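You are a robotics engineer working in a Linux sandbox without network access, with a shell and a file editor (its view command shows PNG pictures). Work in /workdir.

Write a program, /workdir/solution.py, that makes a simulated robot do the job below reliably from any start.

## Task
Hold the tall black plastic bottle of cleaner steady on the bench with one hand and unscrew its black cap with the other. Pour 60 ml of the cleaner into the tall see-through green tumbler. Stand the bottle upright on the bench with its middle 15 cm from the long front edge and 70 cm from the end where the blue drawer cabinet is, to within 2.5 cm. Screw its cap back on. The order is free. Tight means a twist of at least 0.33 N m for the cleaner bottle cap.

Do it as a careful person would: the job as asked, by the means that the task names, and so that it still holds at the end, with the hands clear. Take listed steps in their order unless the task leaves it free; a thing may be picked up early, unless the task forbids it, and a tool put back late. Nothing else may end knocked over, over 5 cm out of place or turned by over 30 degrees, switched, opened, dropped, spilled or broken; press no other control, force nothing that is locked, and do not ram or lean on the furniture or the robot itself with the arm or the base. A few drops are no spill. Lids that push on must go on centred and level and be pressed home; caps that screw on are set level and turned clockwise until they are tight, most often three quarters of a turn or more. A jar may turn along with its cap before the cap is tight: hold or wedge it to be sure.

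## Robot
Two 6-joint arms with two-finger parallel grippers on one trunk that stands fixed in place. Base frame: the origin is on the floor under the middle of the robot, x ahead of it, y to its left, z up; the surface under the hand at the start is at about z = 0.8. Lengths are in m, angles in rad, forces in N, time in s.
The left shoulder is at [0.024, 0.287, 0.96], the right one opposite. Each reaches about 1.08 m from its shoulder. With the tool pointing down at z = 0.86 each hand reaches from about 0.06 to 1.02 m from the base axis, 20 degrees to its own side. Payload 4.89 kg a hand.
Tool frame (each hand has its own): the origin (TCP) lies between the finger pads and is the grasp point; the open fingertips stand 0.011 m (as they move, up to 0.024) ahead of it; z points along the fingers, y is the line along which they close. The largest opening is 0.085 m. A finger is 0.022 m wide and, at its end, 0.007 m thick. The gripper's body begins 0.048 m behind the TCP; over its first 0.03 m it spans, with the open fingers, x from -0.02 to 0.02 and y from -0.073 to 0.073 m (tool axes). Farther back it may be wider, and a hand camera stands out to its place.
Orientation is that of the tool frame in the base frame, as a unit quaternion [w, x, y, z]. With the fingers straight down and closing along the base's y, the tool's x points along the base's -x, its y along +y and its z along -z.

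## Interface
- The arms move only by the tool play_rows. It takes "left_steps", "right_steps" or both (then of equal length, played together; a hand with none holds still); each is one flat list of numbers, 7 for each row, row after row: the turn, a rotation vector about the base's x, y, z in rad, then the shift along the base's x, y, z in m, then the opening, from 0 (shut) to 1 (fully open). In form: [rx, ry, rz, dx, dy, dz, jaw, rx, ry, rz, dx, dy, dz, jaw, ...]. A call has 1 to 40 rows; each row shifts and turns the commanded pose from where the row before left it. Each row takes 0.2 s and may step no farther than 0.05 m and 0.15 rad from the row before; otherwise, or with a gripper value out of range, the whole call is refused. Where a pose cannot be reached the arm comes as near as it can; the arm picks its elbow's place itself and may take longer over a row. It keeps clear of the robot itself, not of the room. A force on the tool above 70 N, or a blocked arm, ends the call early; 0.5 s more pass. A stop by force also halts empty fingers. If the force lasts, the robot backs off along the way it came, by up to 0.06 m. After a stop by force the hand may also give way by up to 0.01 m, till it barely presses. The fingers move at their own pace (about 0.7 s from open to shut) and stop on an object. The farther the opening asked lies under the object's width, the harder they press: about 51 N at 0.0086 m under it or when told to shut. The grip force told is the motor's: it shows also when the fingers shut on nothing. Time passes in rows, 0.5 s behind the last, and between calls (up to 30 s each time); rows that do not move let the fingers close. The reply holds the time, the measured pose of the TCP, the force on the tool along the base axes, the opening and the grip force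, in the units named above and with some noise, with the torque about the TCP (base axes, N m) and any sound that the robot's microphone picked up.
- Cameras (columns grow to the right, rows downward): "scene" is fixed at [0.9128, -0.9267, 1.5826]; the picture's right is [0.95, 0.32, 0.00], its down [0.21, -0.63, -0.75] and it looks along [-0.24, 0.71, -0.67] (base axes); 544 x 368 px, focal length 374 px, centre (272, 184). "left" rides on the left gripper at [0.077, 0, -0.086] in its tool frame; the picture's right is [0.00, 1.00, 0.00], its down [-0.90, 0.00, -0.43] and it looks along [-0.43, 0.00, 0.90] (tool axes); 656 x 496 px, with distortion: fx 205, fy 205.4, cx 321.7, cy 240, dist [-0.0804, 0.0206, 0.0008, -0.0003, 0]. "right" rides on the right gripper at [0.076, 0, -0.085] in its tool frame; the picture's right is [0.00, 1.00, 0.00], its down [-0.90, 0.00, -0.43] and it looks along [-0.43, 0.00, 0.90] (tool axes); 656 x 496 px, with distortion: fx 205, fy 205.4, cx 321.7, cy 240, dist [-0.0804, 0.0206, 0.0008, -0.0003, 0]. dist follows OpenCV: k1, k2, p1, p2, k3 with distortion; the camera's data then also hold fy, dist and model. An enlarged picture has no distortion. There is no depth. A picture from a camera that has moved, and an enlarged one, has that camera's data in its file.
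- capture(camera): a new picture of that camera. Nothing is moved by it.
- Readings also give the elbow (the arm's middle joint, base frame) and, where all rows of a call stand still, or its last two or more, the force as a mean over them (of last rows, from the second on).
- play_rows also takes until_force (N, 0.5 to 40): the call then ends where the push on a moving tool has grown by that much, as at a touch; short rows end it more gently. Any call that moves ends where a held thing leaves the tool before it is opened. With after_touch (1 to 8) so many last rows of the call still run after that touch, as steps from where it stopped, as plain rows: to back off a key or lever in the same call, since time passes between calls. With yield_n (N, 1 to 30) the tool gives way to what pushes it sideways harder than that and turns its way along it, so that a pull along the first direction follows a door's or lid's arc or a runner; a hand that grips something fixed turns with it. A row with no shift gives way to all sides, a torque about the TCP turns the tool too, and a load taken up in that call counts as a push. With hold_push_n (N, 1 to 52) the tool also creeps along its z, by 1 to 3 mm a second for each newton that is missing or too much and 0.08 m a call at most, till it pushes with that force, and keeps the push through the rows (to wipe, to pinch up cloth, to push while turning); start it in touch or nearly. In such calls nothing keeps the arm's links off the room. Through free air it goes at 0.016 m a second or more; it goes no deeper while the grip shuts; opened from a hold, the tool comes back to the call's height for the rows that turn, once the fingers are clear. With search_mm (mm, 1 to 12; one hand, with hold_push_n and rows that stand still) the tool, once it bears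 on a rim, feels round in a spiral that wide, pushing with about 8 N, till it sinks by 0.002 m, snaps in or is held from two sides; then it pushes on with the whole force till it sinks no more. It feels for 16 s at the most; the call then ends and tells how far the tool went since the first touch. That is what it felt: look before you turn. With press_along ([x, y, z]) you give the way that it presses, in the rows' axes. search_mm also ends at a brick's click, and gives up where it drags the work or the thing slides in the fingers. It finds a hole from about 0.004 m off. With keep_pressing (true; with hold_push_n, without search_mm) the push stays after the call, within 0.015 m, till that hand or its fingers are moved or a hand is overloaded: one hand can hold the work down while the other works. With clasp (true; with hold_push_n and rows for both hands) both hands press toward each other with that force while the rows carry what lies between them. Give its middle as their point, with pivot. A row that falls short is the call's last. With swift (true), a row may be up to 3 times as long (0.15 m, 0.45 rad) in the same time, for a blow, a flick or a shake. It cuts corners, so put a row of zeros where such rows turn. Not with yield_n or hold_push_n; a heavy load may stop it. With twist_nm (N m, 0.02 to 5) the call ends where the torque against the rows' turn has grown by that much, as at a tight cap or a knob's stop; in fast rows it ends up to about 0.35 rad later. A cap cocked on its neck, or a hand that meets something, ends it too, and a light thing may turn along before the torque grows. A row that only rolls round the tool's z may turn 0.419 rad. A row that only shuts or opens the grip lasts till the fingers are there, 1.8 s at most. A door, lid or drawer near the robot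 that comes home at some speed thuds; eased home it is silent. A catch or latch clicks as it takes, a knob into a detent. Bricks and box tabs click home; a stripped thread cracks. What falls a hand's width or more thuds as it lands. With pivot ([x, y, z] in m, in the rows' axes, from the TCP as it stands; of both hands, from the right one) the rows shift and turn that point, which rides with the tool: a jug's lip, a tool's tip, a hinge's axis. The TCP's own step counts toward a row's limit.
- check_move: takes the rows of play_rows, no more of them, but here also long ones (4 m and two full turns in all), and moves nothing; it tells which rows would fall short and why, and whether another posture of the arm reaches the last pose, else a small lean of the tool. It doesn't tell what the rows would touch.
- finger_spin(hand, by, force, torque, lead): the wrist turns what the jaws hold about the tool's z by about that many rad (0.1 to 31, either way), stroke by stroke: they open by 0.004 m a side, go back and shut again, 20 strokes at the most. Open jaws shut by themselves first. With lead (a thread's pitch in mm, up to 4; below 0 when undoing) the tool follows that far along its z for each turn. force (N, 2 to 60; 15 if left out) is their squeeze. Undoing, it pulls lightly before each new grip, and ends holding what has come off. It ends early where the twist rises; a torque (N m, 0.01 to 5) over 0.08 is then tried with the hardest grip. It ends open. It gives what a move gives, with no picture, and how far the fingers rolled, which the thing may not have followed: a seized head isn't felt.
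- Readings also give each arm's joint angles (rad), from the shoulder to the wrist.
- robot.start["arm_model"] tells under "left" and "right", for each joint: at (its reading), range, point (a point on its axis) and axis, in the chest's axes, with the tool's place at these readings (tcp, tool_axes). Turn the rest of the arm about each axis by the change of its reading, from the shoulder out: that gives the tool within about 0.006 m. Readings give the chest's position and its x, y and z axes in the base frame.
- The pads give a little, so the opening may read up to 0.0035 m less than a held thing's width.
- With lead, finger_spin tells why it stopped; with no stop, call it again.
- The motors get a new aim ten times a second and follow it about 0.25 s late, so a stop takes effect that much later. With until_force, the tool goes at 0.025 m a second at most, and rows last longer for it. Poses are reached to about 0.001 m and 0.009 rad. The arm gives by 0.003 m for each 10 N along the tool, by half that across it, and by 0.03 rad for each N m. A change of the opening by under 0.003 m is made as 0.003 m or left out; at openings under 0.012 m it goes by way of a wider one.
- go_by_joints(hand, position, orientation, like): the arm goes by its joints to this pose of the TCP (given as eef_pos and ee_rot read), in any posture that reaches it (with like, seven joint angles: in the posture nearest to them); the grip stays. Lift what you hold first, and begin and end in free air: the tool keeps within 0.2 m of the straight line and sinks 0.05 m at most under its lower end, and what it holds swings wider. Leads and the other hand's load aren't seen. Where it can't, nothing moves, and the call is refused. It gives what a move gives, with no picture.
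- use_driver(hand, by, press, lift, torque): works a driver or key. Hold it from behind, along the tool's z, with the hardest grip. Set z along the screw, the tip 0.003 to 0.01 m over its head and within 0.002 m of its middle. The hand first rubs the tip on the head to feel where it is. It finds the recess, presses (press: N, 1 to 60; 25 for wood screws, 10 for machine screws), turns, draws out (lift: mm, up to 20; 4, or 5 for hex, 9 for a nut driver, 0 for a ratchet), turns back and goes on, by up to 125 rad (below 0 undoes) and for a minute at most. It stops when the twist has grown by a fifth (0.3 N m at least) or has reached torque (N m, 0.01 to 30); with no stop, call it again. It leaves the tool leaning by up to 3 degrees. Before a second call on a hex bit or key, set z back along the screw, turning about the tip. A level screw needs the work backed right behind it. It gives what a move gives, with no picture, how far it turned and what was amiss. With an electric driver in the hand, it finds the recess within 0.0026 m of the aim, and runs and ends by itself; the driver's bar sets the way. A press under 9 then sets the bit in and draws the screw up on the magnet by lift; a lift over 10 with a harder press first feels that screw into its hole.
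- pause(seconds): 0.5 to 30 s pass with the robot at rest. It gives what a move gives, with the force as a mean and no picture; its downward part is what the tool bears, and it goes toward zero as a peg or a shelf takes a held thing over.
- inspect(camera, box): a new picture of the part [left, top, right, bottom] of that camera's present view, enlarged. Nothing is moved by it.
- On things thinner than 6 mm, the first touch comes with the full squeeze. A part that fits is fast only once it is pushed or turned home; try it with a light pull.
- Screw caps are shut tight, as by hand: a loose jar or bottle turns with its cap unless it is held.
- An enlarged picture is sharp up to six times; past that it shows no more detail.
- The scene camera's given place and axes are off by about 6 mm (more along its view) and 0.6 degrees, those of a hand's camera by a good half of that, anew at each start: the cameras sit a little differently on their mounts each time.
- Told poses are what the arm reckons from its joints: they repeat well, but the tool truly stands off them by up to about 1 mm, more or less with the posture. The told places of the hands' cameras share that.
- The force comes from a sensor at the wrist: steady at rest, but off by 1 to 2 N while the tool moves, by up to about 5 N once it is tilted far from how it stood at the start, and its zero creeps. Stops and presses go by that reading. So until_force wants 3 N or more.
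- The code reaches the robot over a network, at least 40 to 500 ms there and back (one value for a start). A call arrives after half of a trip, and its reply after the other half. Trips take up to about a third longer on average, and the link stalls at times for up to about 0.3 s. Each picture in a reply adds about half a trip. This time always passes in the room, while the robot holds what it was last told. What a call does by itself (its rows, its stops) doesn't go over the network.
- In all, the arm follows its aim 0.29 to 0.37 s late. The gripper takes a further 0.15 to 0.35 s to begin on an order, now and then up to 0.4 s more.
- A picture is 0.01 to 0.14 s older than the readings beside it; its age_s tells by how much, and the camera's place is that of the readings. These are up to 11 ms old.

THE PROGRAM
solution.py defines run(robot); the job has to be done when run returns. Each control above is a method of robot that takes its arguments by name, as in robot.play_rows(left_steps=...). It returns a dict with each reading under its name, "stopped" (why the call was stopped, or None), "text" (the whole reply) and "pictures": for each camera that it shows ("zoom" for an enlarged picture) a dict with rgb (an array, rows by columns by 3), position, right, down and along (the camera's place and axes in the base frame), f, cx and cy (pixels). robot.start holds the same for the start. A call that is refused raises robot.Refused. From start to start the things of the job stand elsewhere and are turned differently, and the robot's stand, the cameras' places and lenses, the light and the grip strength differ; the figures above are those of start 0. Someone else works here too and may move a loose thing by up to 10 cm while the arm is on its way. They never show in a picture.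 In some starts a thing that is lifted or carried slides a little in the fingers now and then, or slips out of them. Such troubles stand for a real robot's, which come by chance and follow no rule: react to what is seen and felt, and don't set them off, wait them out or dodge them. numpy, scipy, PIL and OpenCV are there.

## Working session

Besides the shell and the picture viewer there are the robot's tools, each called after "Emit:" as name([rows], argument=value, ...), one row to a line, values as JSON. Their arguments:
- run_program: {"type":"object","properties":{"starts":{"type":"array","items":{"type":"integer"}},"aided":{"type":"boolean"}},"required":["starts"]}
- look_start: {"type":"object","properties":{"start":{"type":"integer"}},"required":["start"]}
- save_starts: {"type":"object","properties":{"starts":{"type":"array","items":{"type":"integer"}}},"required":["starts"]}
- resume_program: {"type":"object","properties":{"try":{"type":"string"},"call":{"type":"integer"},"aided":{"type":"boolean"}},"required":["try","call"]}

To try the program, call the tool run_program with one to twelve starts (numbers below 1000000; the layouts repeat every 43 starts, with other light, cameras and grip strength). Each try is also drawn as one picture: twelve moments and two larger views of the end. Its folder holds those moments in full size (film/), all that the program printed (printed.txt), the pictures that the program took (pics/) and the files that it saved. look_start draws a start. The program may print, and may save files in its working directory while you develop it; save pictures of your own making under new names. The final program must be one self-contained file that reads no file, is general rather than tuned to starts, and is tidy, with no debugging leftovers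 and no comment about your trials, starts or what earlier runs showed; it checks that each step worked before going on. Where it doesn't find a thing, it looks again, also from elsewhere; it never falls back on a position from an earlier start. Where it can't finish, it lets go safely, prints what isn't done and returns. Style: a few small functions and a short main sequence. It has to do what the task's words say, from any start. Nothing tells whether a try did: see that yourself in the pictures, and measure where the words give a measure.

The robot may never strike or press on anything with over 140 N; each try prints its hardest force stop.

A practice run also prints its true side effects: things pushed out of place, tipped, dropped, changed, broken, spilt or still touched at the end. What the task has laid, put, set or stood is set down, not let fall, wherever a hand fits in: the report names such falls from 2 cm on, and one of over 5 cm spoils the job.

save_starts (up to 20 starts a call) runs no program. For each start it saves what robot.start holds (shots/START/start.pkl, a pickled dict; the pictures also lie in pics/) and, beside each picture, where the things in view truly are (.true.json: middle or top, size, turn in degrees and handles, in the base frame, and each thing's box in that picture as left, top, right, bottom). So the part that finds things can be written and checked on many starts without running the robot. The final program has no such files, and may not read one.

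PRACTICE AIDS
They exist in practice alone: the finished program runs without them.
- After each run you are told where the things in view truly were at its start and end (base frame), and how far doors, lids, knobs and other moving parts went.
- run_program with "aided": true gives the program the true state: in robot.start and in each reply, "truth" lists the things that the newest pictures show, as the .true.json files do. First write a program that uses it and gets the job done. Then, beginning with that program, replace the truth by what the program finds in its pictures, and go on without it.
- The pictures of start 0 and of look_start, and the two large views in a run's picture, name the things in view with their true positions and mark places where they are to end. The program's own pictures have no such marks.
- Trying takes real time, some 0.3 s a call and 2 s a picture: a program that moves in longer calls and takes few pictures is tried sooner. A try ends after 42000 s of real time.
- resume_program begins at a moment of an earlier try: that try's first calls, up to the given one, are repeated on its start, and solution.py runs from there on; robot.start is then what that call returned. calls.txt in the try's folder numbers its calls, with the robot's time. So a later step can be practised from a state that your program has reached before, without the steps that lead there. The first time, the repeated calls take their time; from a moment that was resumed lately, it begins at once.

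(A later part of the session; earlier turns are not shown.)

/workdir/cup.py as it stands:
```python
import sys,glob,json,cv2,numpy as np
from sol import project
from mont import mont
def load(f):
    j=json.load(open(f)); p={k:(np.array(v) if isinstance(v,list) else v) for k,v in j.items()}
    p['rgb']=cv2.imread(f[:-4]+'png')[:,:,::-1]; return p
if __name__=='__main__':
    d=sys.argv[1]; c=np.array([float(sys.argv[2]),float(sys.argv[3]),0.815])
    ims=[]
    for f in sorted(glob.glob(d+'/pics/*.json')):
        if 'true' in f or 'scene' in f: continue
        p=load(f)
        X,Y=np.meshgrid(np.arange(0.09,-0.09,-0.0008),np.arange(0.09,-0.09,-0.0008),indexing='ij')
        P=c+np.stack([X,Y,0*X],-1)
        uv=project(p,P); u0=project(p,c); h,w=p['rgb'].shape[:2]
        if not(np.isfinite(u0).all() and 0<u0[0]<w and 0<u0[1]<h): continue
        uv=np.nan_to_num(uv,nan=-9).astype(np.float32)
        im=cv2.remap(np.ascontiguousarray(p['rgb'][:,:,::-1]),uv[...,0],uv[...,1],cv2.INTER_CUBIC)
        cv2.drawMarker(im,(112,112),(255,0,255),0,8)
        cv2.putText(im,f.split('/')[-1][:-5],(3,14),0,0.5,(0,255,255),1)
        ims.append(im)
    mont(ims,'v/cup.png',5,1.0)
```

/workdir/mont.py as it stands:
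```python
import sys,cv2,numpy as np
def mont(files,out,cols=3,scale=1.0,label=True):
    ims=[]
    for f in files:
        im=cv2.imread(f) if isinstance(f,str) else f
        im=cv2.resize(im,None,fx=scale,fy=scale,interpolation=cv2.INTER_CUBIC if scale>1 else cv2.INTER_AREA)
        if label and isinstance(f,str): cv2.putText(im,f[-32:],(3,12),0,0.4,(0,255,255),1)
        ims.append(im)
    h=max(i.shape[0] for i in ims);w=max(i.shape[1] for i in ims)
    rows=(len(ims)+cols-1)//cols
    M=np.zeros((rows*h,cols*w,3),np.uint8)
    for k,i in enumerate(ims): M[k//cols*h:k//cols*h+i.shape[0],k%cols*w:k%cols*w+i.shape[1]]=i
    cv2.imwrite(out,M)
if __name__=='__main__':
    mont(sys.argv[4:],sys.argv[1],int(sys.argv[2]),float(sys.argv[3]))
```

Emit:
run_program(starts=[222,232,224,229,223,216,221,245,226,251,217,225])

```text
start 222: the program ran to its end; ended at 350 s after 151 calls; force stops 0; side effects: none; picture: runs/060_start222/film.png
truly, at the start (base frame, m): cleaner bottle middle [0.498, 0.041, 0.882], turned 84.0 degrees; rinse tumbler middle [0.847, 0.168, 0.846], turned -90.0 degrees; front bench strip top [0.43, 0.0, 0.8], turned -90.0 degrees; cleaner bottle cap middle [0.498, 0.041, 0.962], turned 84.0 degrees; green paint jar cap middle [0.847, 0.236, 0.872], turned -15.0 degrees; blue paint bottle cap middle [0.865, 0.345, 0.865], turned -90.0 degrees; needle case middle [0.734, 0.194, 0.808], turned 69.0 degrees; teal paint bottle cap middle [0.889, 0.211, 0.897], turned -90.0 degrees; spray trigger middle [0.725, 0.6, 0.897], slid to -0.0 (shut 0.0, open 0.003); regulator knob middle [0.891, 0.55, 0.984], turned to 0.0 degrees (shut 0.0, open 280.0); big cleaning brush middle [0.689, -0.08, 0.804], turned -4.0 degrees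; wooden clay tool middle [0.724, -0.149, 0.805], turned -94.0 degrees; small cleaning brush middle [0.674, -0.067, 0.803], turned -51.0 degrees; spout cap middle [0.818, -0.315, 0.931], turned -90.0 degrees; red paint bottle cap middle [0.895, 0.295, 0.865], turned -90.0 degrees; whole airbrush middle [0.715, 0.6, 0.877], turned -90.0 degrees
truly, at the end (base frame, m): cleaner bottle middle [0.43, -0.098, 0.882], turned 85.0 degrees; rinse tumbler middle [0.847, 0.168, 0.846], turned -90.0 degrees; front bench strip top [0.43, 0.0, 0.8], turned -90.0 degrees; cleaner bottle cap middle [0.43, -0.098, 0.962], turned 31.0 degrees; airbrush handle middle [0.657, 0.074, 0.806], turned -6.0 degrees; big cleaning brush middle [0.689, -0.08, 0.804], turned -4.0 degrees; small cleaning brush middle [0.674, -0.067, 0.803], turned -51.0 degrees; airbrush body middle [0.706, 0.053, 0.808], turned 101.0 degrees; air valve middle [0.686, 0.119, 0.806], turned 51.0 degrees; small plastic cup middle [0.717, -0.002, 0.816], turned -90.0 degrees; spring guide middle [0.706, 0.102, 0.805], turned 9.0 degrees; paper towel middle [0.725, 0.018, 0.803], its own corners [[0.6, 0.156, 0.8], [0.597, -0.098, 0.8], [0.849, -0.127, 0.8], [0.844, 0.14, 0.833]], 100% lying open; needle guide middle [0.729, 0.111, 0.803], turned -174.0 degrees; wooden clay tool middle [0.724, -0.149, 0.805], turned -94.0 degrees; blue paintbrush middle [0.739, -0.086, 0.803], turned -58.0 degrees; steel pick middle [0.731, -0.167, 0.803], turned -85.0 degrees
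truly, parts that move: spray trigger slides from 0 (shut) to 3 (open) mm: -0 at the start, -0 to -0 on the way, -0 at the end; regulator knob turns from 0 (shut) to 280 (open) degrees: 0 at the start, 0 to 0 on the way, 0 at the end; compressor power key slides from 0 (shut) to 2 (open) mm: -0 at the start, -0 to -0 on the way, -0 at the end; pliers handle turns from 0 (shut) to 28 (open) degrees: -0 at the start, -0 to -0 on the way, -0 at the end
Poured 59 ml.
Done.

start 232: the program ran to its end; ended at 396 s after 151 calls; force stops 0; side effects: none; picture: runs/060_start232/film.png
truly, at the start (base frame, m): cleaner bottle middle [0.502, 0.035, 0.882], turned -148.0 degrees; rinse tumbler middle [0.847, 0.168, 0.846], turned -90.0 degrees; front bench strip top [0.43, 0.0, 0.8], turned -90.0 degrees; cleaner bottle cap middle [0.502, 0.035, 0.962], turned -148.0 degrees; spout cap middle [0.818, -0.315, 0.931], turned -90.0 degrees; wooden clay tool middle [0.724, -0.149, 0.805], turned -94.0 degrees; sculpting spatula middle [0.739, -0.178, 0.802], turned -84.0 degrees; steel pick middle [0.731, -0.167, 0.803], turned -85.0 degrees; small cleaning brush middle [0.674, -0.067, 0.803], turned -51.0 degrees; big cleaning brush middle [0.689, -0.08, 0.804], turned -4.0 degrees; pliers handle middle [0.754, -0.198, 0.806], turned to -0.0 degrees (shut 0.0, open 28.0); pliers middle [0.747, -0.214, 0.805], turned -73.0 degrees; small plastic cup middle [0.717, -0.002, 0.816], turned -90.0 degrees; air valve middle [0.686, 0.119, 0.806], turned 51.0 degrees; needle case middle [0.734, 0.194, 0.808], turned 69.0 degrees; blue paintbrush middle [0.739, -0.086, 0.803], turned -58.0 degrees
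truly, at the end (base frame, m): cleaner bottle middle [0.435, -0.096, 0.882], turned -156.0 degrees; rinse tumbler middle [0.847, 0.168, 0.846], turned -90.0 degrees; front bench strip top [0.43, 0.0, 0.8], turned -90.0 degrees; cleaner bottle cap middle [0.435, -0.096, 0.962], turned -153.0 degrees; airbrush handle middle [0.657, 0.074, 0.806], turned -6.0 degrees; big cleaning brush middle [0.689, -0.08, 0.804], turned -4.0 degrees; small cleaning brush middle [0.674, -0.067, 0.803], turned -51.0 degrees; airbrush body middle [0.706, 0.053, 0.808], turned 101.0 degrees; air valve middle [0.686, 0.119, 0.806], turned 51.0 degrees; small plastic cup middle [0.717, -0.002, 0.816], turned -90.0 degrees; paper towel middle [0.725, 0.018, 0.803], its own corners [[0.6, 0.156, 0.8], [0.597, -0.098, 0.8], [0.849, -0.127, 0.8], [0.844, 0.14, 0.833]], 100% lying open; needle guide middle [0.729, 0.111, 0.803], turned -174.0 degrees; wooden clay tool middle [0.724, -0.149, 0.805], turned -94.0 degrees; blue paintbrush middle [0.739, -0.086, 0.803], turned -58.0 degrees; steel pick middle [0.731, -0.167, 0.803], turned -85.0 degrees; sculpting spatula middle [0.739, -0.178, 0.802], turned -84.0 degrees
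truly, parts that move: pliers handle turns from 0 (shut) to 28 (open) degrees: -0 at the start, -0 to -0 on the way, -0 at the end; turntable plate turns from 0 (shut) to 360 (open) degrees: 0 at the start, 0 to 0 on the way, 0 at the end; spray trigger slides from 0 (shut) to 3 (open) mm: -0 at the start, -0 to -0 on the way, -0 at the end; regulator knob turns from 0 (shut) to 280 (open) degrees: 0 at the start, 0 to 0 on the way, 0 at the end; compressor power key slides from 0 (shut) to 2 (open) mm: -0 at the start, -0 to -0 on the way, -0 at the end
Poured 59 ml.
Done.

start 224: the program ran to its end; ended at 325 s after 149 calls; force stops 0; side effects: none; picture: runs/060_start224/film.png
truly, at the start (base frame, m): cleaner bottle middle [0.494, 0.089, 0.882], turned -121.0 degrees; rinse tumbler middle [0.897, 0.219, 0.846], turned -90.0 degrees; front bench strip top [0.48, 0.05, 0.8], turned -90.0 degrees; cleaner bottle cap middle [0.494, 0.089, 0.962], turned -121.0 degrees; air valve middle [0.736, 0.169, 0.806], turned 51.0 degrees; airbrush handle middle [0.707, 0.124, 0.806], turned -6.0 degrees; needle case middle [0.784, 0.245, 0.808], turned 69.0 degrees; wooden clay tool middle [0.774, -0.099, 0.805], turned -94.0 degrees; big cleaning brush middle [0.739, -0.03, 0.804], turned -4.0 degrees; small cleaning brush middle [0.724, -0.017, 0.803], turned -51.0 degrees; spring guide middle [0.756, 0.153, 0.805], turned 9.0 degrees; steel pick middle [0.781, -0.117, 0.803], turned -85.0 degrees; sculpting spatula middle [0.789, -0.127, 0.802], turned -84.0 degrees; spout cap middle [0.868, -0.265, 0.931], turned -90.0 degrees; needle guide middle [0.779, 0.161, 0.803], turned -174.0 degrees; airbrush body middle [0.756, 0.103, 0.808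], turned 101.0 degrees
truly, at the end (base frame, m): cleaner bottle middle [0.478, -0.048, 0.882], turned -129.0 degrees; rinse tumbler middle [0.897, 0.219, 0.846], turned -90.0 degrees; front bench strip top [0.48, 0.05, 0.8], turned -90.0 degrees; cleaner bottle cap middle [0.478, -0.048, 0.962], turned -140.0 degrees; airbrush handle middle [0.707, 0.124, 0.806], turned -6.0 degrees; big cleaning brush middle [0.739, -0.03, 0.804], turned -4.0 degrees; small cleaning brush middle [0.724, -0.017, 0.803], turned -51.0 degrees; airbrush body middle [0.756, 0.103, 0.808], turned 101.0 degrees; air valve middle [0.736, 0.169, 0.806], turned 51.0 degrees; small plastic cup middle [0.767, 0.048, 0.816], turned -90.0 degrees; spring guide middle [0.756, 0.153, 0.805], turned 9.0 degrees; paper towel middle [0.775, 0.069, 0.803], its own corners [[0.65, 0.206, 0.8], [0.647, -0.048, 0.8], [0.899, -0.077, 0.8], [0.894, 0.19, 0.833]], 100% lying open; needle guide middle [0.779, 0.161, 0.803], turned -174.0 degrees; wooden clay tool middle [0.774, -0.099, 0.805], turned -94.0 degrees; blue paintbrush middle [0.789, -0.036, 0.803], turned -58.0 degrees; steel pick middle [0.781, -0.117, 0.803], turned -85.0 degrees
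truly, parts that move: turntable plate turns from 0 (shut) to 360 (open) degrees: 0 at the start, 0 to 0 on the way, 0 at the end; spray trigger slides from 0 (shut) to 3 (open) mm: -0 at the start, -0 to -0 on the way, -0 at the end; regulator knob turns from 0 (shut) to 280 (open) degrees: 0 at the start, 0 to 0 on the way, 0 at the end; pliers handle turns from 0 (shut) to 28 (open) degrees: -0 at the start, -0 to -0 on the way, -0 at the end
Poured 60 ml.
Done.

start 229: the program ran to its end; ended at 434 s after 181 calls; force stops 0; side effects: none; picture: runs/060_start229/film.png
truly, at the start (base frame, m): cleaner bottle middle [0.542, 0.08, 0.882], turned 123.0 degrees; rinse tumbler middle [0.947, 0.218, 0.846], turned -90.0 degrees; front bench strip top [0.53, 0.05, 0.8], turned -90.0 degrees; cleaner bottle cap middle [0.542, 0.08, 0.962], turned 123.0 degrees
truly, at the end (base frame, m): cleaner bottle middle [0.527, -0.049, 0.882], turned 123.0 degrees; rinse tumbler middle [0.947, 0.218, 0.846], turned -90.0 degrees; front bench strip top [0.53, 0.05, 0.8], turned -90.0 degrees; cleaner bottle cap middle [0.527, -0.049, 0.962], turned 119.0 degrees; airbrush handle middle [0.757, 0.124, 0.806], turned -6.0 degrees; big cleaning brush middle [0.789, -0.03, 0.804], turned -4.0 degrees; small cleaning brush middle [0.774, -0.017, 0.803], turned -51.0 degrees; airbrush body middle [0.806, 0.103, 0.808], turned 101.0 degrees; air valve middle [0.786, 0.169, 0.806], turned 51.0 degrees; small plastic cup middle [0.817, 0.048, 0.816], turned -90.0 degrees; paper towel middle [0.825, 0.068, 0.803], its own corners [[0.7, 0.206, 0.8], [0.697, -0.048, 0.8], [0.949, -0.077, 0.8], [0.944, 0.19, 0.833]], 100% lying open; needle guide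 middle [0.829, 0.161, 0.803], turned -174.0 degrees; wooden clay tool middle [0.824, -0.099, 0.805], turned -94.0 degrees; blue paintbrush middle [0.839, -0.036, 0.803], turned -58.0 degrees; steel pick middle [0.831, -0.117, 0.803], turned -85.0 degrees; sculpting spatula middle [0.839, -0.128, 0.802], turned -84.0 degrees
truly, parts that move: turntable plate turns from 0 (shut) to 360 (open) degrees: 0 at the start, 0 to 0 on the way, 0 at the end; spray trigger slides from 0 (shut) to 3 (open) mm: -0 at the start, -0 to -0 on the way, -0 at the end; regulator knob turns from 0 (shut) to 280 (open) degrees: 0 at the start, 0 to 0 on the way, 0 at the end; pliers handle turns from 0 (shut) to 28 (open) degrees: -0 at the start, -0 to -0 on the way, -0 at the end
Poured 64 ml.
Done.

start 223: the program ran to its end; ended at 378 s after 169 calls; force stops 0; side effects: none; picture: runs/060_start223/film.png
truly, at the start (base frame, m): cleaner bottle middle [0.655, 0.065, 0.882], turned 33.0 degrees; rinse tumbler middle [1.047, 0.168, 0.846], turned -90.0 degrees; front bench strip top [0.63, 0.0, 0.8], turned -90.0 degrees; cleaner bottle cap middle [0.655, 0.065, 0.962], turned 33.0 degrees
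truly, at the end (base frame, m): cleaner bottle middle [0.626, -0.101, 0.882], turned 15.0 degrees; rinse tumbler middle [1.047, 0.168, 0.846], turned -90.0 degrees; front bench strip top [0.63, 0.0, 0.8], turned -90.0 degrees; cleaner bottle cap middle [0.626, -0.101, 0.962], turned 23.0 degrees; airbrush handle middle [0.857, 0.074, 0.806], turned -6.0 degrees; big cleaning brush middle [0.889, -0.08, 0.804], turned -4.0 degrees; airbrush body middle [0.906, 0.053, 0.808], turned 101.0 degrees; air valve middle [0.886, 0.119, 0.806], turned 51.0 degrees; small plastic cup middle [0.917, -0.002, 0.816], turned -90.0 degrees; paper towel middle [0.925, 0.018, 0.803], its own corners [[0.8, 0.156, 0.8], [0.797, -0.098, 0.8], [1.049, -0.127, 0.8], [1.044, 0.14, 0.833]], 100% lying open; needle guide middle [0.929, 0.111, 0.803], turned -174.0 degrees; wooden clay tool middle [0.924, -0.149, 0.805], turned -94.0 degrees; blue paintbrush middle [0.939, -0.086, 0.803], turned -58.0 degrees; steel pick middle [0.931, -0.167, 0.803], turned -85.0 degrees; sculpting spatula middle [0.939, -0.178, 0.802], turned -84.0 degrees; needle case middle [0.934, 0.194, 0.808], turned 69.0 degrees
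truly, parts that move: turntable plate turns from 0 (shut) to 360 (open) degrees: 0 at the start, 0 to 0 on the way, 0 at the end; pliers handle turns from 0 (shut) to 28 (open) degrees: -0 at the start, -0 to -0 on the way, -0 at the end
Poured 62 ml.
Done.

start 216: the program ran to its end; ended at 320 s after 151 calls; force stops 0; side effects: none; picture: runs/060_start216/film.png
truly, at the start (base frame, m): cleaner bottle middle [0.499, 0.006, 0.882], turned -171.0 degrees; rinse tumbler middle [0.847, 0.118, 0.846], turned -90.0 degrees; front bench strip top [0.43, -0.05, 0.8], turned -90.0 degrees; cleaner bottle cap middle [0.499, 0.006, 0.962], turned -171.0 degrees; needle case middle [0.734, 0.144, 0.808], turned 69.0 degrees; air valve middle [0.686, 0.069, 0.806], turned 51.0 degrees; green paint jar cap middle [0.847, 0.186, 0.872], turned -15.0 degrees; airbrush handle middle [0.657, 0.024, 0.806], turned -6.0 degrees; spring guide middle [0.706, 0.052, 0.805], turned 9.0 degrees; needle guide middle [0.729, 0.061, 0.803], turned -174.0 degrees; teal paint bottle cap middle [0.889, 0.161, 0.897], turned -90.0 degrees; airbrush body middle [0.706, 0.003, 0.808], turned 101.0 degrees; green paint jar middle [0.847, 0.186, 0.837], turned -15.0 degrees; blue paint bottle cap middle [0.865, 0.295, 0.865], turned -90.0 degrees; spout cap middle [0.818, -0.365, 0.931], turned -90.0 degrees; red paint bottle cap middle [0.895, 0.245, 0.865], turned -90.0 degrees
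truly, at the end (base frame, m): cleaner bottle middle [0.433, -0.155, 0.882], turned -169.0 degrees; rinse tumbler middle [0.847, 0.118, 0.846], turned -90.0 degrees; front bench strip top [0.43, -0.05, 0.8], turned -90.0 degrees; cleaner bottle cap middle [0.433, -0.155, 0.962], turned 179.0 degrees; airbrush handle middle [0.657, 0.024, 0.806], turned -6.0 degrees; big cleaning brush middle [0.689, -0.13, 0.804], turned -4.0 degrees; small cleaning brush middle [0.674, -0.117, 0.803], turned -51.0 degrees; airbrush body middle [0.706, 0.003, 0.808], turned 101.0 degrees; air valve middle [0.686, 0.069, 0.806], turned 51.0 degrees; small plastic cup middle [0.717, -0.052, 0.816], turned -90.0 degrees; spring guide middle [0.706, 0.052, 0.805], turned 9.0 degrees; paper towel middle [0.725, -0.032, 0.803], its own corners [[0.6, 0.106, 0.8], [0.597, -0.148, 0.8], [0.849, -0.177, 0.8], [0.844, 0.09, 0.833]], 100% lying open; wooden clay tool middle [0.724, -0.199, 0.805], turned -94.0 degrees; needle guide middle [0.729, 0.061, 0.803], turned -174.0 degrees; blue paintbrush middle [0.739, -0.136, 0.803], turned -58.0 degrees; steel pick middle [0.731, -0.217, 0.803], turned -85.0 degrees
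truly, parts that move: turntable plate turns from 0 (shut) to 360 (open) degrees: 0 at the start, 0 to 0 on the way, 0 at the end; spray trigger slides from 0 (shut) to 3 (open) mm: -0 at the start, -0 to -0 on the way, -0 at the end; regulator knob turns from 0 (shut) to 280 (open) degrees: 0 at the start, 0 to 0 on the way, 0 at the end; compressor power key slides from 0 (shut) to 2 (open) mm: -0 at the start, -0 to -0 on the way, -0 at the end; drain lever turns from 0 (shut) to 90 (open) degrees: -0 at the start, -0 to -0 on the way, -0 at the end; pliers handle turns from 0 (shut) to 28 (open) degrees: -0 at the start, -0 to -0 on the way, -0 at the end
Poured 58 ml.
Done.

start 221: the program ran to its end; ended at 609 s after 407 calls; force stops 0; side effects: none; picture: runs/060_start221/film.png
truly, at the start (base frame, m): cleaner bottle middle [0.642, -0.103, 0.882], turned 99.0 degrees; rinse tumbler middle [0.997, 0.019, 0.846], turned -90.0 degrees; front bench strip top [0.58, -0.15, 0.8], turned -90.0 degrees; cleaner bottle cap middle [0.642, -0.103, 0.962], turned 99.0 degrees
truly, at the end (base frame, m): cleaner bottle middle [0.584, -0.247, 0.882], turned 88.0 degrees; rinse tumbler middle [0.997, 0.019, 0.846], turned -90.0 degrees; front bench strip top [0.58, -0.15, 0.8], turned -90.0 degrees; cleaner bottle cap middle [0.584, -0.247, 0.962], turned 78.0 degrees; airbrush handle middle [0.807, -0.076, 0.806], turned -6.0 degrees; big cleaning brush middle [0.839, -0.23, 0.804], turned -4.0 degrees; small cleaning brush middle [0.824, -0.217, 0.803], turned -51.0 degrees; airbrush body middle [0.856, -0.097, 0.808], turned 101.0 degrees; air valve middle [0.836, -0.031, 0.806], turned 51.0 degrees; small plastic cup middle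 [0.867, -0.152, 0.816], turned -90.0 degrees; paper towel middle [0.875, -0.131, 0.803], its own corners [[0.75, 0.006, 0.8], [0.747, -0.248, 0.8], [0.999, -0.277, 0.8], [0.994, -0.01, 0.833]], 100% lying open; needle guide middle [0.879, -0.039, 0.803], turned -174.0 degrees; wooden clay tool middle [0.874, -0.299, 0.805], turned -94.0 degrees; blue paintbrush middle [0.889, -0.236, 0.803], turned -58.0 degrees; steel pick middle [0.881, -0.317, 0.803], turned -85.0 degrees; sculpting spatula middle [0.889, -0.327, 0.802], turned -84.0 degrees
truly, parts that move: turntable plate turns from 0 (shut) to 360 (open) degrees: 0 at the start, 0 to 0 on the way, 0 at the end; spray trigger slides from 0 (shut) to 3 (open) mm: -0 at the start, -0 to -0 on the way, -0 at the end; pliers handle turns from 0 (shut) to 28 (open) degrees: -0 at the start, -0 to -0 on the way, -0 at the end
Taking the bottle again: the right hand lost its hold.
Poured 59 ml.
Done.

start 245: the program ran to its end; ended at 333 s after 151 calls; force stops 0; side effects: none; picture: runs/060_start245/film.png
truly, at the start (base frame, m): cleaner bottle middle [0.504, -0.102, 0.882], turned 132.0 degrees; rinse tumbler middle [0.847, 0.018, 0.846], turned -90.0 degrees; front bench strip top [0.43, -0.15, 0.8], turned -90.0 degrees; cleaner bottle cap middle [0.504, -0.102, 0.962], turned 132.0 degrees; spout cap middle [0.818, -0.465, 0.931], turned -90.0 degrees; wooden clay tool middle [0.724, -0.299, 0.805], turned -94.0 degrees; steel pick middle [0.731, -0.317, 0.803], turned -85.0 degrees; small cleaning brush middle [0.674, -0.217, 0.803], turned -51.0 degrees; sculpting spatula middle [0.739, -0.328, 0.802], turned -84.0 degrees; big cleaning brush middle [0.689, -0.23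, 0.804], turned -4.0 degrees; pliers handle middle [0.754, -0.348, 0.806], turned to -0.0 degrees (shut 0.0, open 28.0); pliers middle [0.747, -0.364, 0.805], turned -73.0 degrees; small plastic cup middle [0.717, -0.152, 0.816], turned -90.0 degrees; blue paintbrush middle [0.739, -0.236, 0.803], turned -58.0 degrees; makeup sponge middle [0.788, -0.254, 0.806]; paper scrap middle [0.792, -0.286, 0.801], its own corners [[0.781, -0.273, 0.8], [0.781, -0.296, 0.801], [0.805, -0.298, 0.801], [0.799, -0.282, 0.8]], 100% lying open
truly, at the end (base frame, m): cleaner bottle middle [0.44, -0.246, 0.882], turned 122.0 degrees; rinse tumbler middle [0.847, 0.018, 0.846], turned -90.0 degrees; front bench strip top [0.43, -0.15, 0.8], turned -90.0 degrees; cleaner bottle cap middle [0.44, -0.246, 0.962], turned 112.0 degrees; airbrush handle middle [0.657, -0.076, 0.806], turned -6.0 degrees; big cleaning brush middle [0.689, -0.23, 0.804], turned -4.0 degrees; small cleaning brush middle [0.674, -0.217, 0.803], turned -51.0 degrees; airbrush body middle [0.706, -0.097, 0.808], turned 101.0 degrees; air valve middle [0.686, -0.031, 0.806], turned 51.0 degrees; small plastic cup middle [0.717, -0.152, 0.816], turned -90.0 degrees; paper towel middle [0.725, -0.132, 0.803], its own corners [[0.6, 0.006, 0.8], [0.597, -0.248, 0.8], [0.849, -0.277, 0.8], [0.844, -0.01, 0.833]], 100% lying open; needle guide middle [0.729, -0.039, 0.803], turned -174.0 degrees; wooden clay tool middle [0.724, -0.299, 0.805], turned -94.0 degrees; blue paintbrush middle [0.739, -0.236, 0.803], turned -58.0 degrees; steel pick middle [0.731, -0.317, 0.803], turned -85.0 degrees; sculpting spatula middle [0.739, -0.328, 0.802], turned -84.0 degrees
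truly, parts that move: pliers handle turns from 0 (shut) to 28 (open) degrees: -0 at the start, -0 to -0 on the way, -0 at the end; turntable plate turns from 0 (shut) to 360 (open) degrees: 0 at the start, 0 to 0 on the way, 0 at the end; spray trigger slides from 0 (shut) to 3 (open) mm: -0 at the start, -0 to -0 on the way, -0 at the end; regulator knob turns from 0 (shut) to 280 (open) degrees: 0 at the start, 0 to 0 on the way, 0 at the end; drain lever turns from 0 (shut) to 90 (open) degrees: -0 at the start, -0 to -0 on the way, -0 at the end; compressor power key slides from 0 (shut) to 2 (open) mm: -0 at the start, -0 to -0 on the way, -0 at the end
Poured 57 ml.
Done.

start 226: the program ran to its end; ended at 310 s after 150 calls; force stops 0; side effects: none; picture: runs/060_start226/film.png
truly, at the start (base frame, m): cleaner bottle middle [0.499, -0.01, 0.882], turned -166.0 degrees; rinse tumbler middle [0.847, 0.118, 0.846], turned -90.0 degrees; front bench strip top [0.43, -0.05, 0.8], turned -90.0 degrees; cleaner bottle cap middle [0.499, -0.01, 0.962], turned -166.0 degrees; spout cap middle [0.818, -0.365, 0.931], turned -90.0 degrees; wooden clay tool middle [0.724, -0.199, 0.805], turned -94.0 degrees; sculpting spatula middle [0.739, -0.228, 0.802], turned -84.0 degrees; steel pick middle [0.731, -0.217, 0.803], turned -85.0 degrees; pliers handle middle [0.754, -0.248, 0.806], turned to -0.0 degrees (shut 0.0, open 28.0); pliers middle [0.747, -0.264, 0.805], turned -73.0 degrees; small cleaning brush middle [0.674, -0.117, 0.803], turned -51.0 degrees; big cleaning brush middle [0.689, -0.13, 0.804], turned -4.0 degrees; wash bottle middle [0.855, -0.365, 0.885], turned -90.0 degrees; blue paintbrush middle [0.739, -0.136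, 0.803], turned -58.0 degrees; small plastic cup middle [0.717, -0.052, 0.816], turned -90.0 degrees; paper scrap middle [0.792, -0.186, 0.801], its own corners [[0.781, -0.173, 0.8], [0.781, -0.196, 0.801], [0.805, -0.198, 0.801], [0.799, -0.182, 0.8]], 100% lying open
truly, at the end (base frame, m): cleaner bottle middle [0.434, -0.151, 0.882], turned -166.0 degrees; rinse tumbler middle [0.847, 0.118, 0.846], turned -90.0 degrees; front bench strip top [0.43, -0.05, 0.8], turned -90.0 degrees; cleaner bottle cap middle [0.434, -0.151, 0.962], turned 173.0 degrees; airbrush handle middle [0.657, 0.024, 0.806], turned -6.0 degrees; big cleaning brush middle [0.689, -0.13, 0.804], turned -4.0 degrees; small cleaning brush middle [0.674, -0.117, 0.803], turned -51.0 degrees; airbrush body middle [0.706, 0.003, 0.808], turned 101.0 degrees; air valve middle [0.686, 0.069, 0.806], turned 51.0 degrees; small plastic cup middle [0.717, -0.052, 0.816], turned -90.0 degrees; paper towel middle [0.725, -0.032, 0.803], its own corners [[0.6, 0.106, 0.8], [0.597, -0.148, 0.8], [0.849, -0.177, 0.8], [0.844, 0.09, 0.833]], 100% lying open; needle guide middle [0.729, 0.061, 0.803], turned -174.0 degrees; wooden clay tool middle [0.724, -0.199, 0.805], turned -94.0 degrees; blue paintbrush middle [0.739, -0.136, 0.803], turned -58.0 degrees; steel pick middle [0.731, -0.217, 0.803], turned -85.0 degrees; sculpting spatula middle [0.739, -0.228, 0.802], turned -84.0 degrees
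truly, parts that move: pliers handle turns from 0 (shut) to 28 (open) degrees: -0 at the start, -0 to -0 on the way, -0 at the end; turntable plate turns from 0 (shut) to 360 (open) degrees: 0 at the start, 0 to 0 on the way, 0 at the end; regulator knob turns from 0 (shut) to 280 (open) degrees: 0 at the start, 0 to 0 on the way, 0 at the end; drain lever turns from 0 (shut) to 90 (open) degrees: -0 at the start, -0 to -0 on the way, -0 at the end; spray trigger slides from 0 (shut) to 3 (open) mm: -0 at the start, -0 to -0 on the way, -0 at the end; compressor power key slides from 0 (shut) to 2 (open) mm: -0 at the start, -0 to -0 on the way, -0 at the end
Poured 59 ml.
Done.

start 251: the program ran to its end; ended at 311 s after 149 calls; force stops 0; side effects: none; picture: runs/060_start251/film.png
truly, at the start (base frame, m): cleaner bottle middle [0.587, 0.089, 0.882], turned -67.0 degrees; rinse tumbler middle [0.947, 0.218, 0.846], turned -90.0 degrees; front bench strip top [0.53, 0.05, 0.8], turned -90.0 degrees; cleaner bottle cap middle [0.587, 0.089, 0.962], turned -67.0 degrees
truly, at the end (base frame, m): cleaner bottle middle [0.528, -0.056, 0.882], turned -62.0 degrees; rinse tumbler middle [0.947, 0.218, 0.846], turned -90.0 degrees; front bench strip top [0.53, 0.05, 0.8], turned -90.0 degrees; cleaner bottle cap middle [0.528, -0.056, 0.962], turned -81.0 degrees; airbrush handle middle [0.757, 0.124, 0.806], turned -6.0 degrees; big cleaning brush middle [0.789, -0.03, 0.804], turned -4.0 degrees; small cleaning brush middle [0.774, -0.017, 0.803], turned -51.0 degrees; airbrush body middle [0.806, 0.103, 0.808], turned 101.0 degrees; air valve middle [0.786, 0.169, 0.806], turned 51.0 degrees; small plastic cup middle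 [0.817, 0.048, 0.816], turned -90.0 degrees; paper towel middle [0.825, 0.068, 0.803], its own corners [[0.7, 0.206, 0.8], [0.697, -0.048, 0.8], [0.949, -0.077, 0.8], [0.944, 0.19, 0.833]], 100% lying open; wooden clay tool middle [0.824, -0.099, 0.805], turned -94.0 degrees; needle guide middle [0.829, 0.161, 0.803], turned -174.0 degrees; blue paintbrush middle [0.839, -0.036, 0.803], turned -58.0 degrees; steel pick middle [0.831, -0.117, 0.803], turned -85.0 degrees; sculpting spatula middle [0.839, -0.128, 0.802], turned -84.0 degrees
truly, parts that move: turntable plate turns from 0 (shut) to 360 (open) degrees: 0 at the start, 0 to 0 on the way, 0 at the end; regulator knob turns from 0 (shut) to 280 (open) degrees: 0 at the start, 0 to 0 on the way, 0 at the end; spray trigger slides from 0 (shut) to 3 (open) mm: -0 at the start, -0 to -0 on the way, -0 at the end; pliers handle turns from 0 (shut) to 28 (open) degrees: -0 at the start, -0 to -0 on the way, -0 at the end
Poured 61 ml.
Done.

start 217: the program ran to its end; ended at 318 s after 151 calls; force stops 0; side effects: none; picture: runs/060_start217/film.png
truly, at the start (base frame, m): cleaner bottle middle [0.499, -0.116, 0.882], turned 68.0 degrees; rinse tumbler middle [0.897, 0.019, 0.846], turned -90.0 degrees; front bench strip top [0.48, -0.15, 0.8], turned -90.0 degrees; cleaner bottle cap middle [0.499, -0.116, 0.962], turned 68.0 degrees
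truly, at the end (base frame, m): cleaner bottle middle [0.478, -0.256, 0.882], turned 67.0 degrees; rinse tumbler middle [0.897, 0.019, 0.846], turned -90.0 degrees; front bench strip top [0.48, -0.15, 0.8], turned -90.0 degrees; cleaner bottle cap middle [0.478, -0.256, 0.962], turned 53.0 degrees; airbrush handle middle [0.707, -0.076, 0.806], turned -6.0 degrees; big cleaning brush middle [0.739, -0.23, 0.804], turned -4.0 degrees; small cleaning brush middle [0.724, -0.217, 0.803], turned -51.0 degrees; airbrush body middle [0.756, -0.097, 0.808], turned 101.0 degrees; air valve middle [0.736, -0.031, 0.806], turned 51.0 degrees; small plastic cup middle [0.767, -0.152, 0.816], turned -90.0 degrees; paper towel middle [0.775, -0.131, 0.803], its own corners [[0.65, 0.006, 0.8], [0.647, -0.248, 0.8], [0.899, -0.277, 0.8], [0.894, -0.01, 0.833]], 100% lying open; wooden clay tool middle [0.774, -0.299, 0.805], turned -94.0 degrees; needle guide middle [0.779, -0.039, 0.803], turned -174.0 degrees; blue paintbrush middle [0.789, -0.236, 0.803], turned -58.0 degrees; steel pick middle [0.781, -0.317, 0.803], turned -85.0 degrees; sculpting spatula middle [0.789, -0.327, 0.802], turned -84.0 degrees
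truly, parts that move: turntable plate turns from 0 (shut) to 360 (open) degrees: 0 at the start, 0 to 0 on the way, 0 at the end; regulator knob turns from 0 (shut) to 280 (open) degrees: 0 at the start, 0 to 0 on the way, 0 at the end; drain lever turns from 0 (shut) to 90 (open) degrees: -0 at the start, -0 to -0 on the way, -0 at the end; spray trigger slides from 0 (shut) to 3 (open) mm: -0 at the start, -0 to -0 on the way, -0 at the end; compressor power key slides from 0 (shut) to 2 (open) mm: -0 at the start, -0 to -0 on the way, -0 at the end; pliers handle turns from 0 (shut) to 28 (open) degrees: -0 at the start, -0 to -0 on the way, -0 at the end
Poured 62 ml.
Done.

start 225: the program ran to its end; ended at 325 s after 151 calls; force stops 0; side effects: none; picture: runs/060_start225/film.png
truly, at the start (base frame, m): cleaner bottle middle [0.596, -0.084, 0.882], turned 139.0 degrees; rinse tumbler middle [0.947, 0.019, 0.846], turned -90.0 degrees; front bench strip top [0.53, -0.15, 0.8], turned -90.0 degrees; cleaner bottle cap middle [0.596, -0.084, 0.962], turned 139.0 degrees; spout cap middle [0.918, -0.465, 0.931], turned -90.0 degrees; wooden clay tool middle [0.824, -0.299, 0.805], turned -94.0 degrees; sculpting spatula middle [0.839, -0.327, 0.802], turned -84.0 degrees; steel pick middle [0.831, -0.317, 0.803], turned -85.0 degrees; pliers handle middle [0.854, -0.348, 0.806], turned to -0.0 degrees (shut 0.0, open 28.0); pliers middle [0.847, -0.363, 0.805], turned -73.0 degrees
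truly, at the end (base frame, m): cleaner bottle middle [0.533, -0.252, 0.882], turned 138.0 degrees; rinse tumbler middle [0.947, 0.019, 0.846], turned -90.0 degrees; front bench strip top [0.53, -0.15, 0.8], turned -90.0 degrees; cleaner bottle cap middle [0.533, -0.252, 0.962], turned 128.0 degrees; airbrush handle middle [0.757, -0.076, 0.806], turned -6.0 degrees; big cleaning brush middle [0.789, -0.23, 0.804], turned -4.0 degrees; airbrush body middle [0.806, -0.097, 0.808], turned 101.0 degrees; air valve middle [0.786, -0.031, 0.806], turned 51.0 degrees; small plastic cup middle [0.817, -0.152, 0.816], turned -90.0 degrees; spring guide middle [0.806, -0.047, 0.805], turned 9.0 degrees; paper towel middle [0.825, -0.131, 0.803], its own corners [[0.7, 0.006, 0.8], [0.697, -0.248, 0.8], [0.949, -0.277, 0.8], [0.944, -0.01, 0.833]], 100% lying open; needle guide middle [0.829, -0.039, 0.803], turned -174.0 degrees; wooden clay tool middle [0.824, -0.299, 0.805], turned -94.0 degrees; blue paintbrush middle [0.839, -0.236, 0.803], turned -58.0 degrees; steel pick middle [0.831, -0.317, 0.803], turned -85.0 degrees; sculpting spatula middle [0.839, -0.327, 0.802], turned -84.0 degrees
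truly, parts that move: pliers handle turns from 0 (shut) to 28 (open) degrees: -0 at the start, -0 to -0 on the way, -0 at the end; turntable plate turns from 0 (shut) to 360 (open) degrees: 0 at the start, 0 to 0 on the way, 0 at the end; spray trigger slides from 0 (shut) to 3 (open) mm: -0 at the start, -0 to -0 on the way, -0 at the end; regulator knob turns from 0 (shut) to 280 (open) degrees: 0 at the start, 0 to 0 on the way, 0 at the end; compressor power key slides from 0 (shut) to 2 (open) mm: -0 at the start, -0 to -0 on the way, -0 at the end
Poured 59 ml.
Done.
```

```bash
cd /workdir; cmp solution.py final_v7.py && cmp solution.py runs/060_start225/solution.py && echo same; python3 lv3.py v/a.png runs/060_start222:0.847,0.168 runs/060_start232:0.847,0.168 runs/060_start224:0.897,0.219 runs/060_start229:0.947,0.218 runs/060_start223:1.047,0.168 runs/060_start216:0.847,0.118 runs/060_start221:0.997,0.019 runs/060_start245:0.847,0.018 runs/060_start226:0.847,0.118 runs/060_start251:0.947,0.218 runs/060_start217:0.897,0.019 runs/060_start225:0.947,0.019; for s in 221 229 223; do echo $s; awk '{print $1":"$2":"$4}' runs/060_start$s/calls.txt | grep -v play_rows | tr '\n' ' '; echo; done
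```

```text
same
tart222/pics/133_zoom.json 0.37 [-1.9 -3.2 -3.2] 39.76 0.43
tart222/pics/146_zoom.json 0.38 [-1.9 -3.2 -3.2] 59.06 0.60
tart232/pics/135_zoom.json 0.3 [-1.1 -1.9 -0.2] 32.41 0.37
tart232/pics/149_zoom.json 0.29 [-0.9 -1.5  0. ] 57.97 0.67
tart224/pics/129_zoom.json 0.33 [-2.7 -4.5  0.5] 41.23 0.82
tart224/pics/142_zoom.json 0.3 [-2.7 -4.5  0.2] 60.42 0.75
tart229/pics/131_zoom.json 0.29 [0.4 0.6 3.5] 71.11 0.10
tart229/pics/134_zoom.json 0.23 [0.6 1.1 3.2] 17.28 0.13
tart229/pics/138_zoom.json 0.28 [0.4 0.6 3.8] 69.96 0.14
tart229/pics/151_zoom.json 0.28 [0.4 0.6 3.5] 30.11 0.33
tart229/pics/155_zoom.json 0.24 [0.8 1.3 3.8] 30.11 0.47
tart229/pics/169_zoom.json 0.27 [0.4 0.6 3.8] 56.09 0.65
tart229/pics/182_zoom.json 0.29 [0.4 0.6 3.8] 64.29 0.60
tart223/pics/133_zoom.json 0.33 [-0.3 -0.4  5.8] 18.53 0.35
tart223/pics/136_zoom.json 0.26 [-0.3 -0.4  5.2] 18.74 0.36
tart223/pics/140_zoom.json 0.33 [-0.3 -0.4  5.8] 18.32 0.24
tart223/pics/153_zoom.json 0.32 [-0.1 -0.2  5.5] 32.87 0.44
tart223/pics/167_zoom.json 0.31 [-0.1 -0.2  5.8] 61.80 0.75
tart216/pics/131_zoom.json 0.23 [-2.6 -4.3  8.8] 33.11 0.48
tart216/pics/144_zoom.json 0.25 [-2.6 -4.3  9. ] 59.33 0.79
tart221/pics/403_zoom.json 0.36 [-1.7 -3.1  0.2] 34.27 0.34
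tart221/pics/407_zoom.json 0.34 [-1.8 -3.3  0.2] 35.45 0.63
tart221/pics/419_zoom.json 0.36 [-1.7 -3.1  0. ] 59.60 0.62
tart245/pics/133_zoom.json 0.28 [2.7 4.8 3.5] 36.16 0.54
tart245/pics/146_zoom.json 0.28 [2.7 4.8 3.5] 55.29 0.62
tart226/pics/131_zoom.json 0.29 [0.6 1.1 1.2] 27.63 0.46
tart226/pics/144_zoom.json 0.3 [0.6 1.1 1. ] 58.52 0.75
tart251/pics/129_zoom.json 0.35 [2.  3.4 0.2] 46.46 0.66
tart251/pics/142_zoom.json 0.32 [2.  3.4 0. ] 59.88 0.67
tart217/pics/130_zoom.json 0.19 [ 1.   1.7 -3.5] 29.20 0.42
tart217/pics/143_zoom.json 0.23 [ 0.9  1.5 -3.5] 60.70 0.68
tart225/pics/132_zoom.json 0.31 [-0.7 -1.3  1.8] 25.62 0.42
tart225/pics/145_zoom.json 0.3 [-0.6 -1.1  1.8] 58.25 0.78
221
2:2.6:capture 4:5.7:capture 6:10.2:capture 7:13.9:go_by_joints 9:14.8:inspect 10:15.4:inspect 15:21.4:capture 17:23.4:capture 19:28.0:capture 21:32.5:capture 47:57.7:capture 49:60.6:capture 81:96.7:capture 86:104.5:capture 88:106.7:capture 90:110.4:capture 92:114.9:capture 118:140.2:capture 120:143.1:capture 126:152.6:capture 128:154.8:capture 130:158.6:capture 132:163.2:capture 158:188.5:capture 160:191.3:capture 192:223.2:capture 197:231.1:capture 199:234.0:capture 201:238.6:capture 203:243.0:capture 229:268.3:capture 231:271.1:capture 263:302.9:capture 268:310.9:capture 270:313.7:capture 272:317.4:capture 274:321.9:capture 300:347.3:capture 302:350.2:capture 334:382.0:capture 339:428.7:finger_spin 345:443.2:inspect 348:448.7:inspect 349:448.9:inspect 351:456.6:inspect 352:457.1:inspect 354:458.8:inspect 355:459.3:inspect 358:469.6:pause 360:476.3:pause 361:476.4:inspect 363:481.6:pause 364:481.6:inspect 366:487.1:inspect 367:487.6:inspect 369:489.3:inspect 370:489.8:inspect 373:499.7:pause 375:506.3:pause 376:506.4:inspect 385:533.6:capture 388:535.9:capture 399:597.3:finger_spin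 406:606.9:capture 
229
2:4.0:capture 4:7.4:capture 5:11.6:go_by_joints 7:13.1:inspect 8:14.1:inspect 13:21.1:capture 15:23.9:capture 17:28.4:capture 19:33.6:capture 45:67.9:capture 47:71.4:capture 79:116.5:capture 84:167.4:finger_spin 90:182.9:inspect 93:189.5:inspect 94:190.2:inspect 96:198.8:inspect 97:199.7:inspect 99:202.1:inspect 100:203.0:inspect 103:214.4:pause 105:221.7:pause 106:222.1:inspect 108:228.0:pause 109:228.3:inspect 111:234.0:pause 112:234.4:inspect 114:239.3:inspect 115:240.2:inspect 117:242.6:inspect 118:243.4:inspect 121:253.8:pause 123:261.1:pause 124:261.4:inspect 126:267.3:pause 127:267.6:inspect 129:273.3:inspect 130:274.1:inspect 132:276.5:inspect 133:277.4:inspect 136:288.6:pause 138:296.0:pause 139:296.4:inspect 141:301.1:inspect 142:302.0:inspect 144:304.5:inspect 145:305.3:inspect 148:314.5:pause 150:321.7:pause 151:322.1:inspect 159:349.8:capture 162:353.3:capture 173:420.1:finger_spin 180:432.1:capture 
223
2:3.6:capture 4:5.4:capture 6:9.1:capture 7:13.0:go_by_joints 9:14.2:inspect 10:14.9:inspect 15:21.1:capture 17:23.4:capture 19:27.5:capture 21:32.3:capture 47:61.8:capture 49:65.0:capture 81:105.4:capture 86:154.3:finger_spin 92:168.7:inspect 95:174.8:inspect 96:175.2:inspect 98:184.0:inspect 99:184.7:inspect 101:186.7:inspect 102:187.3:inspect 105:198.0:pause 107:205.0:pause 108:205.3:inspect 110:210.8:pause 111:211.0:inspect 113:216.4:pause 114:216.6:inspect 116:221.2:inspect 117:221.9:inspect 119:223.8:inspect 120:224.5:inspect 123:234.3:pause 125:241.3:pause 126:241.5:inspect 128:245.8:inspect 129:246.4:inspect 131:248.4:inspect 132:249.0:inspect 135:259.6:pause 137:266.6:pause 138:266.7:inspect 147:294.7:capture 150:297.4:capture 161:364.7:finger_spin 168:376.1:capture 
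```

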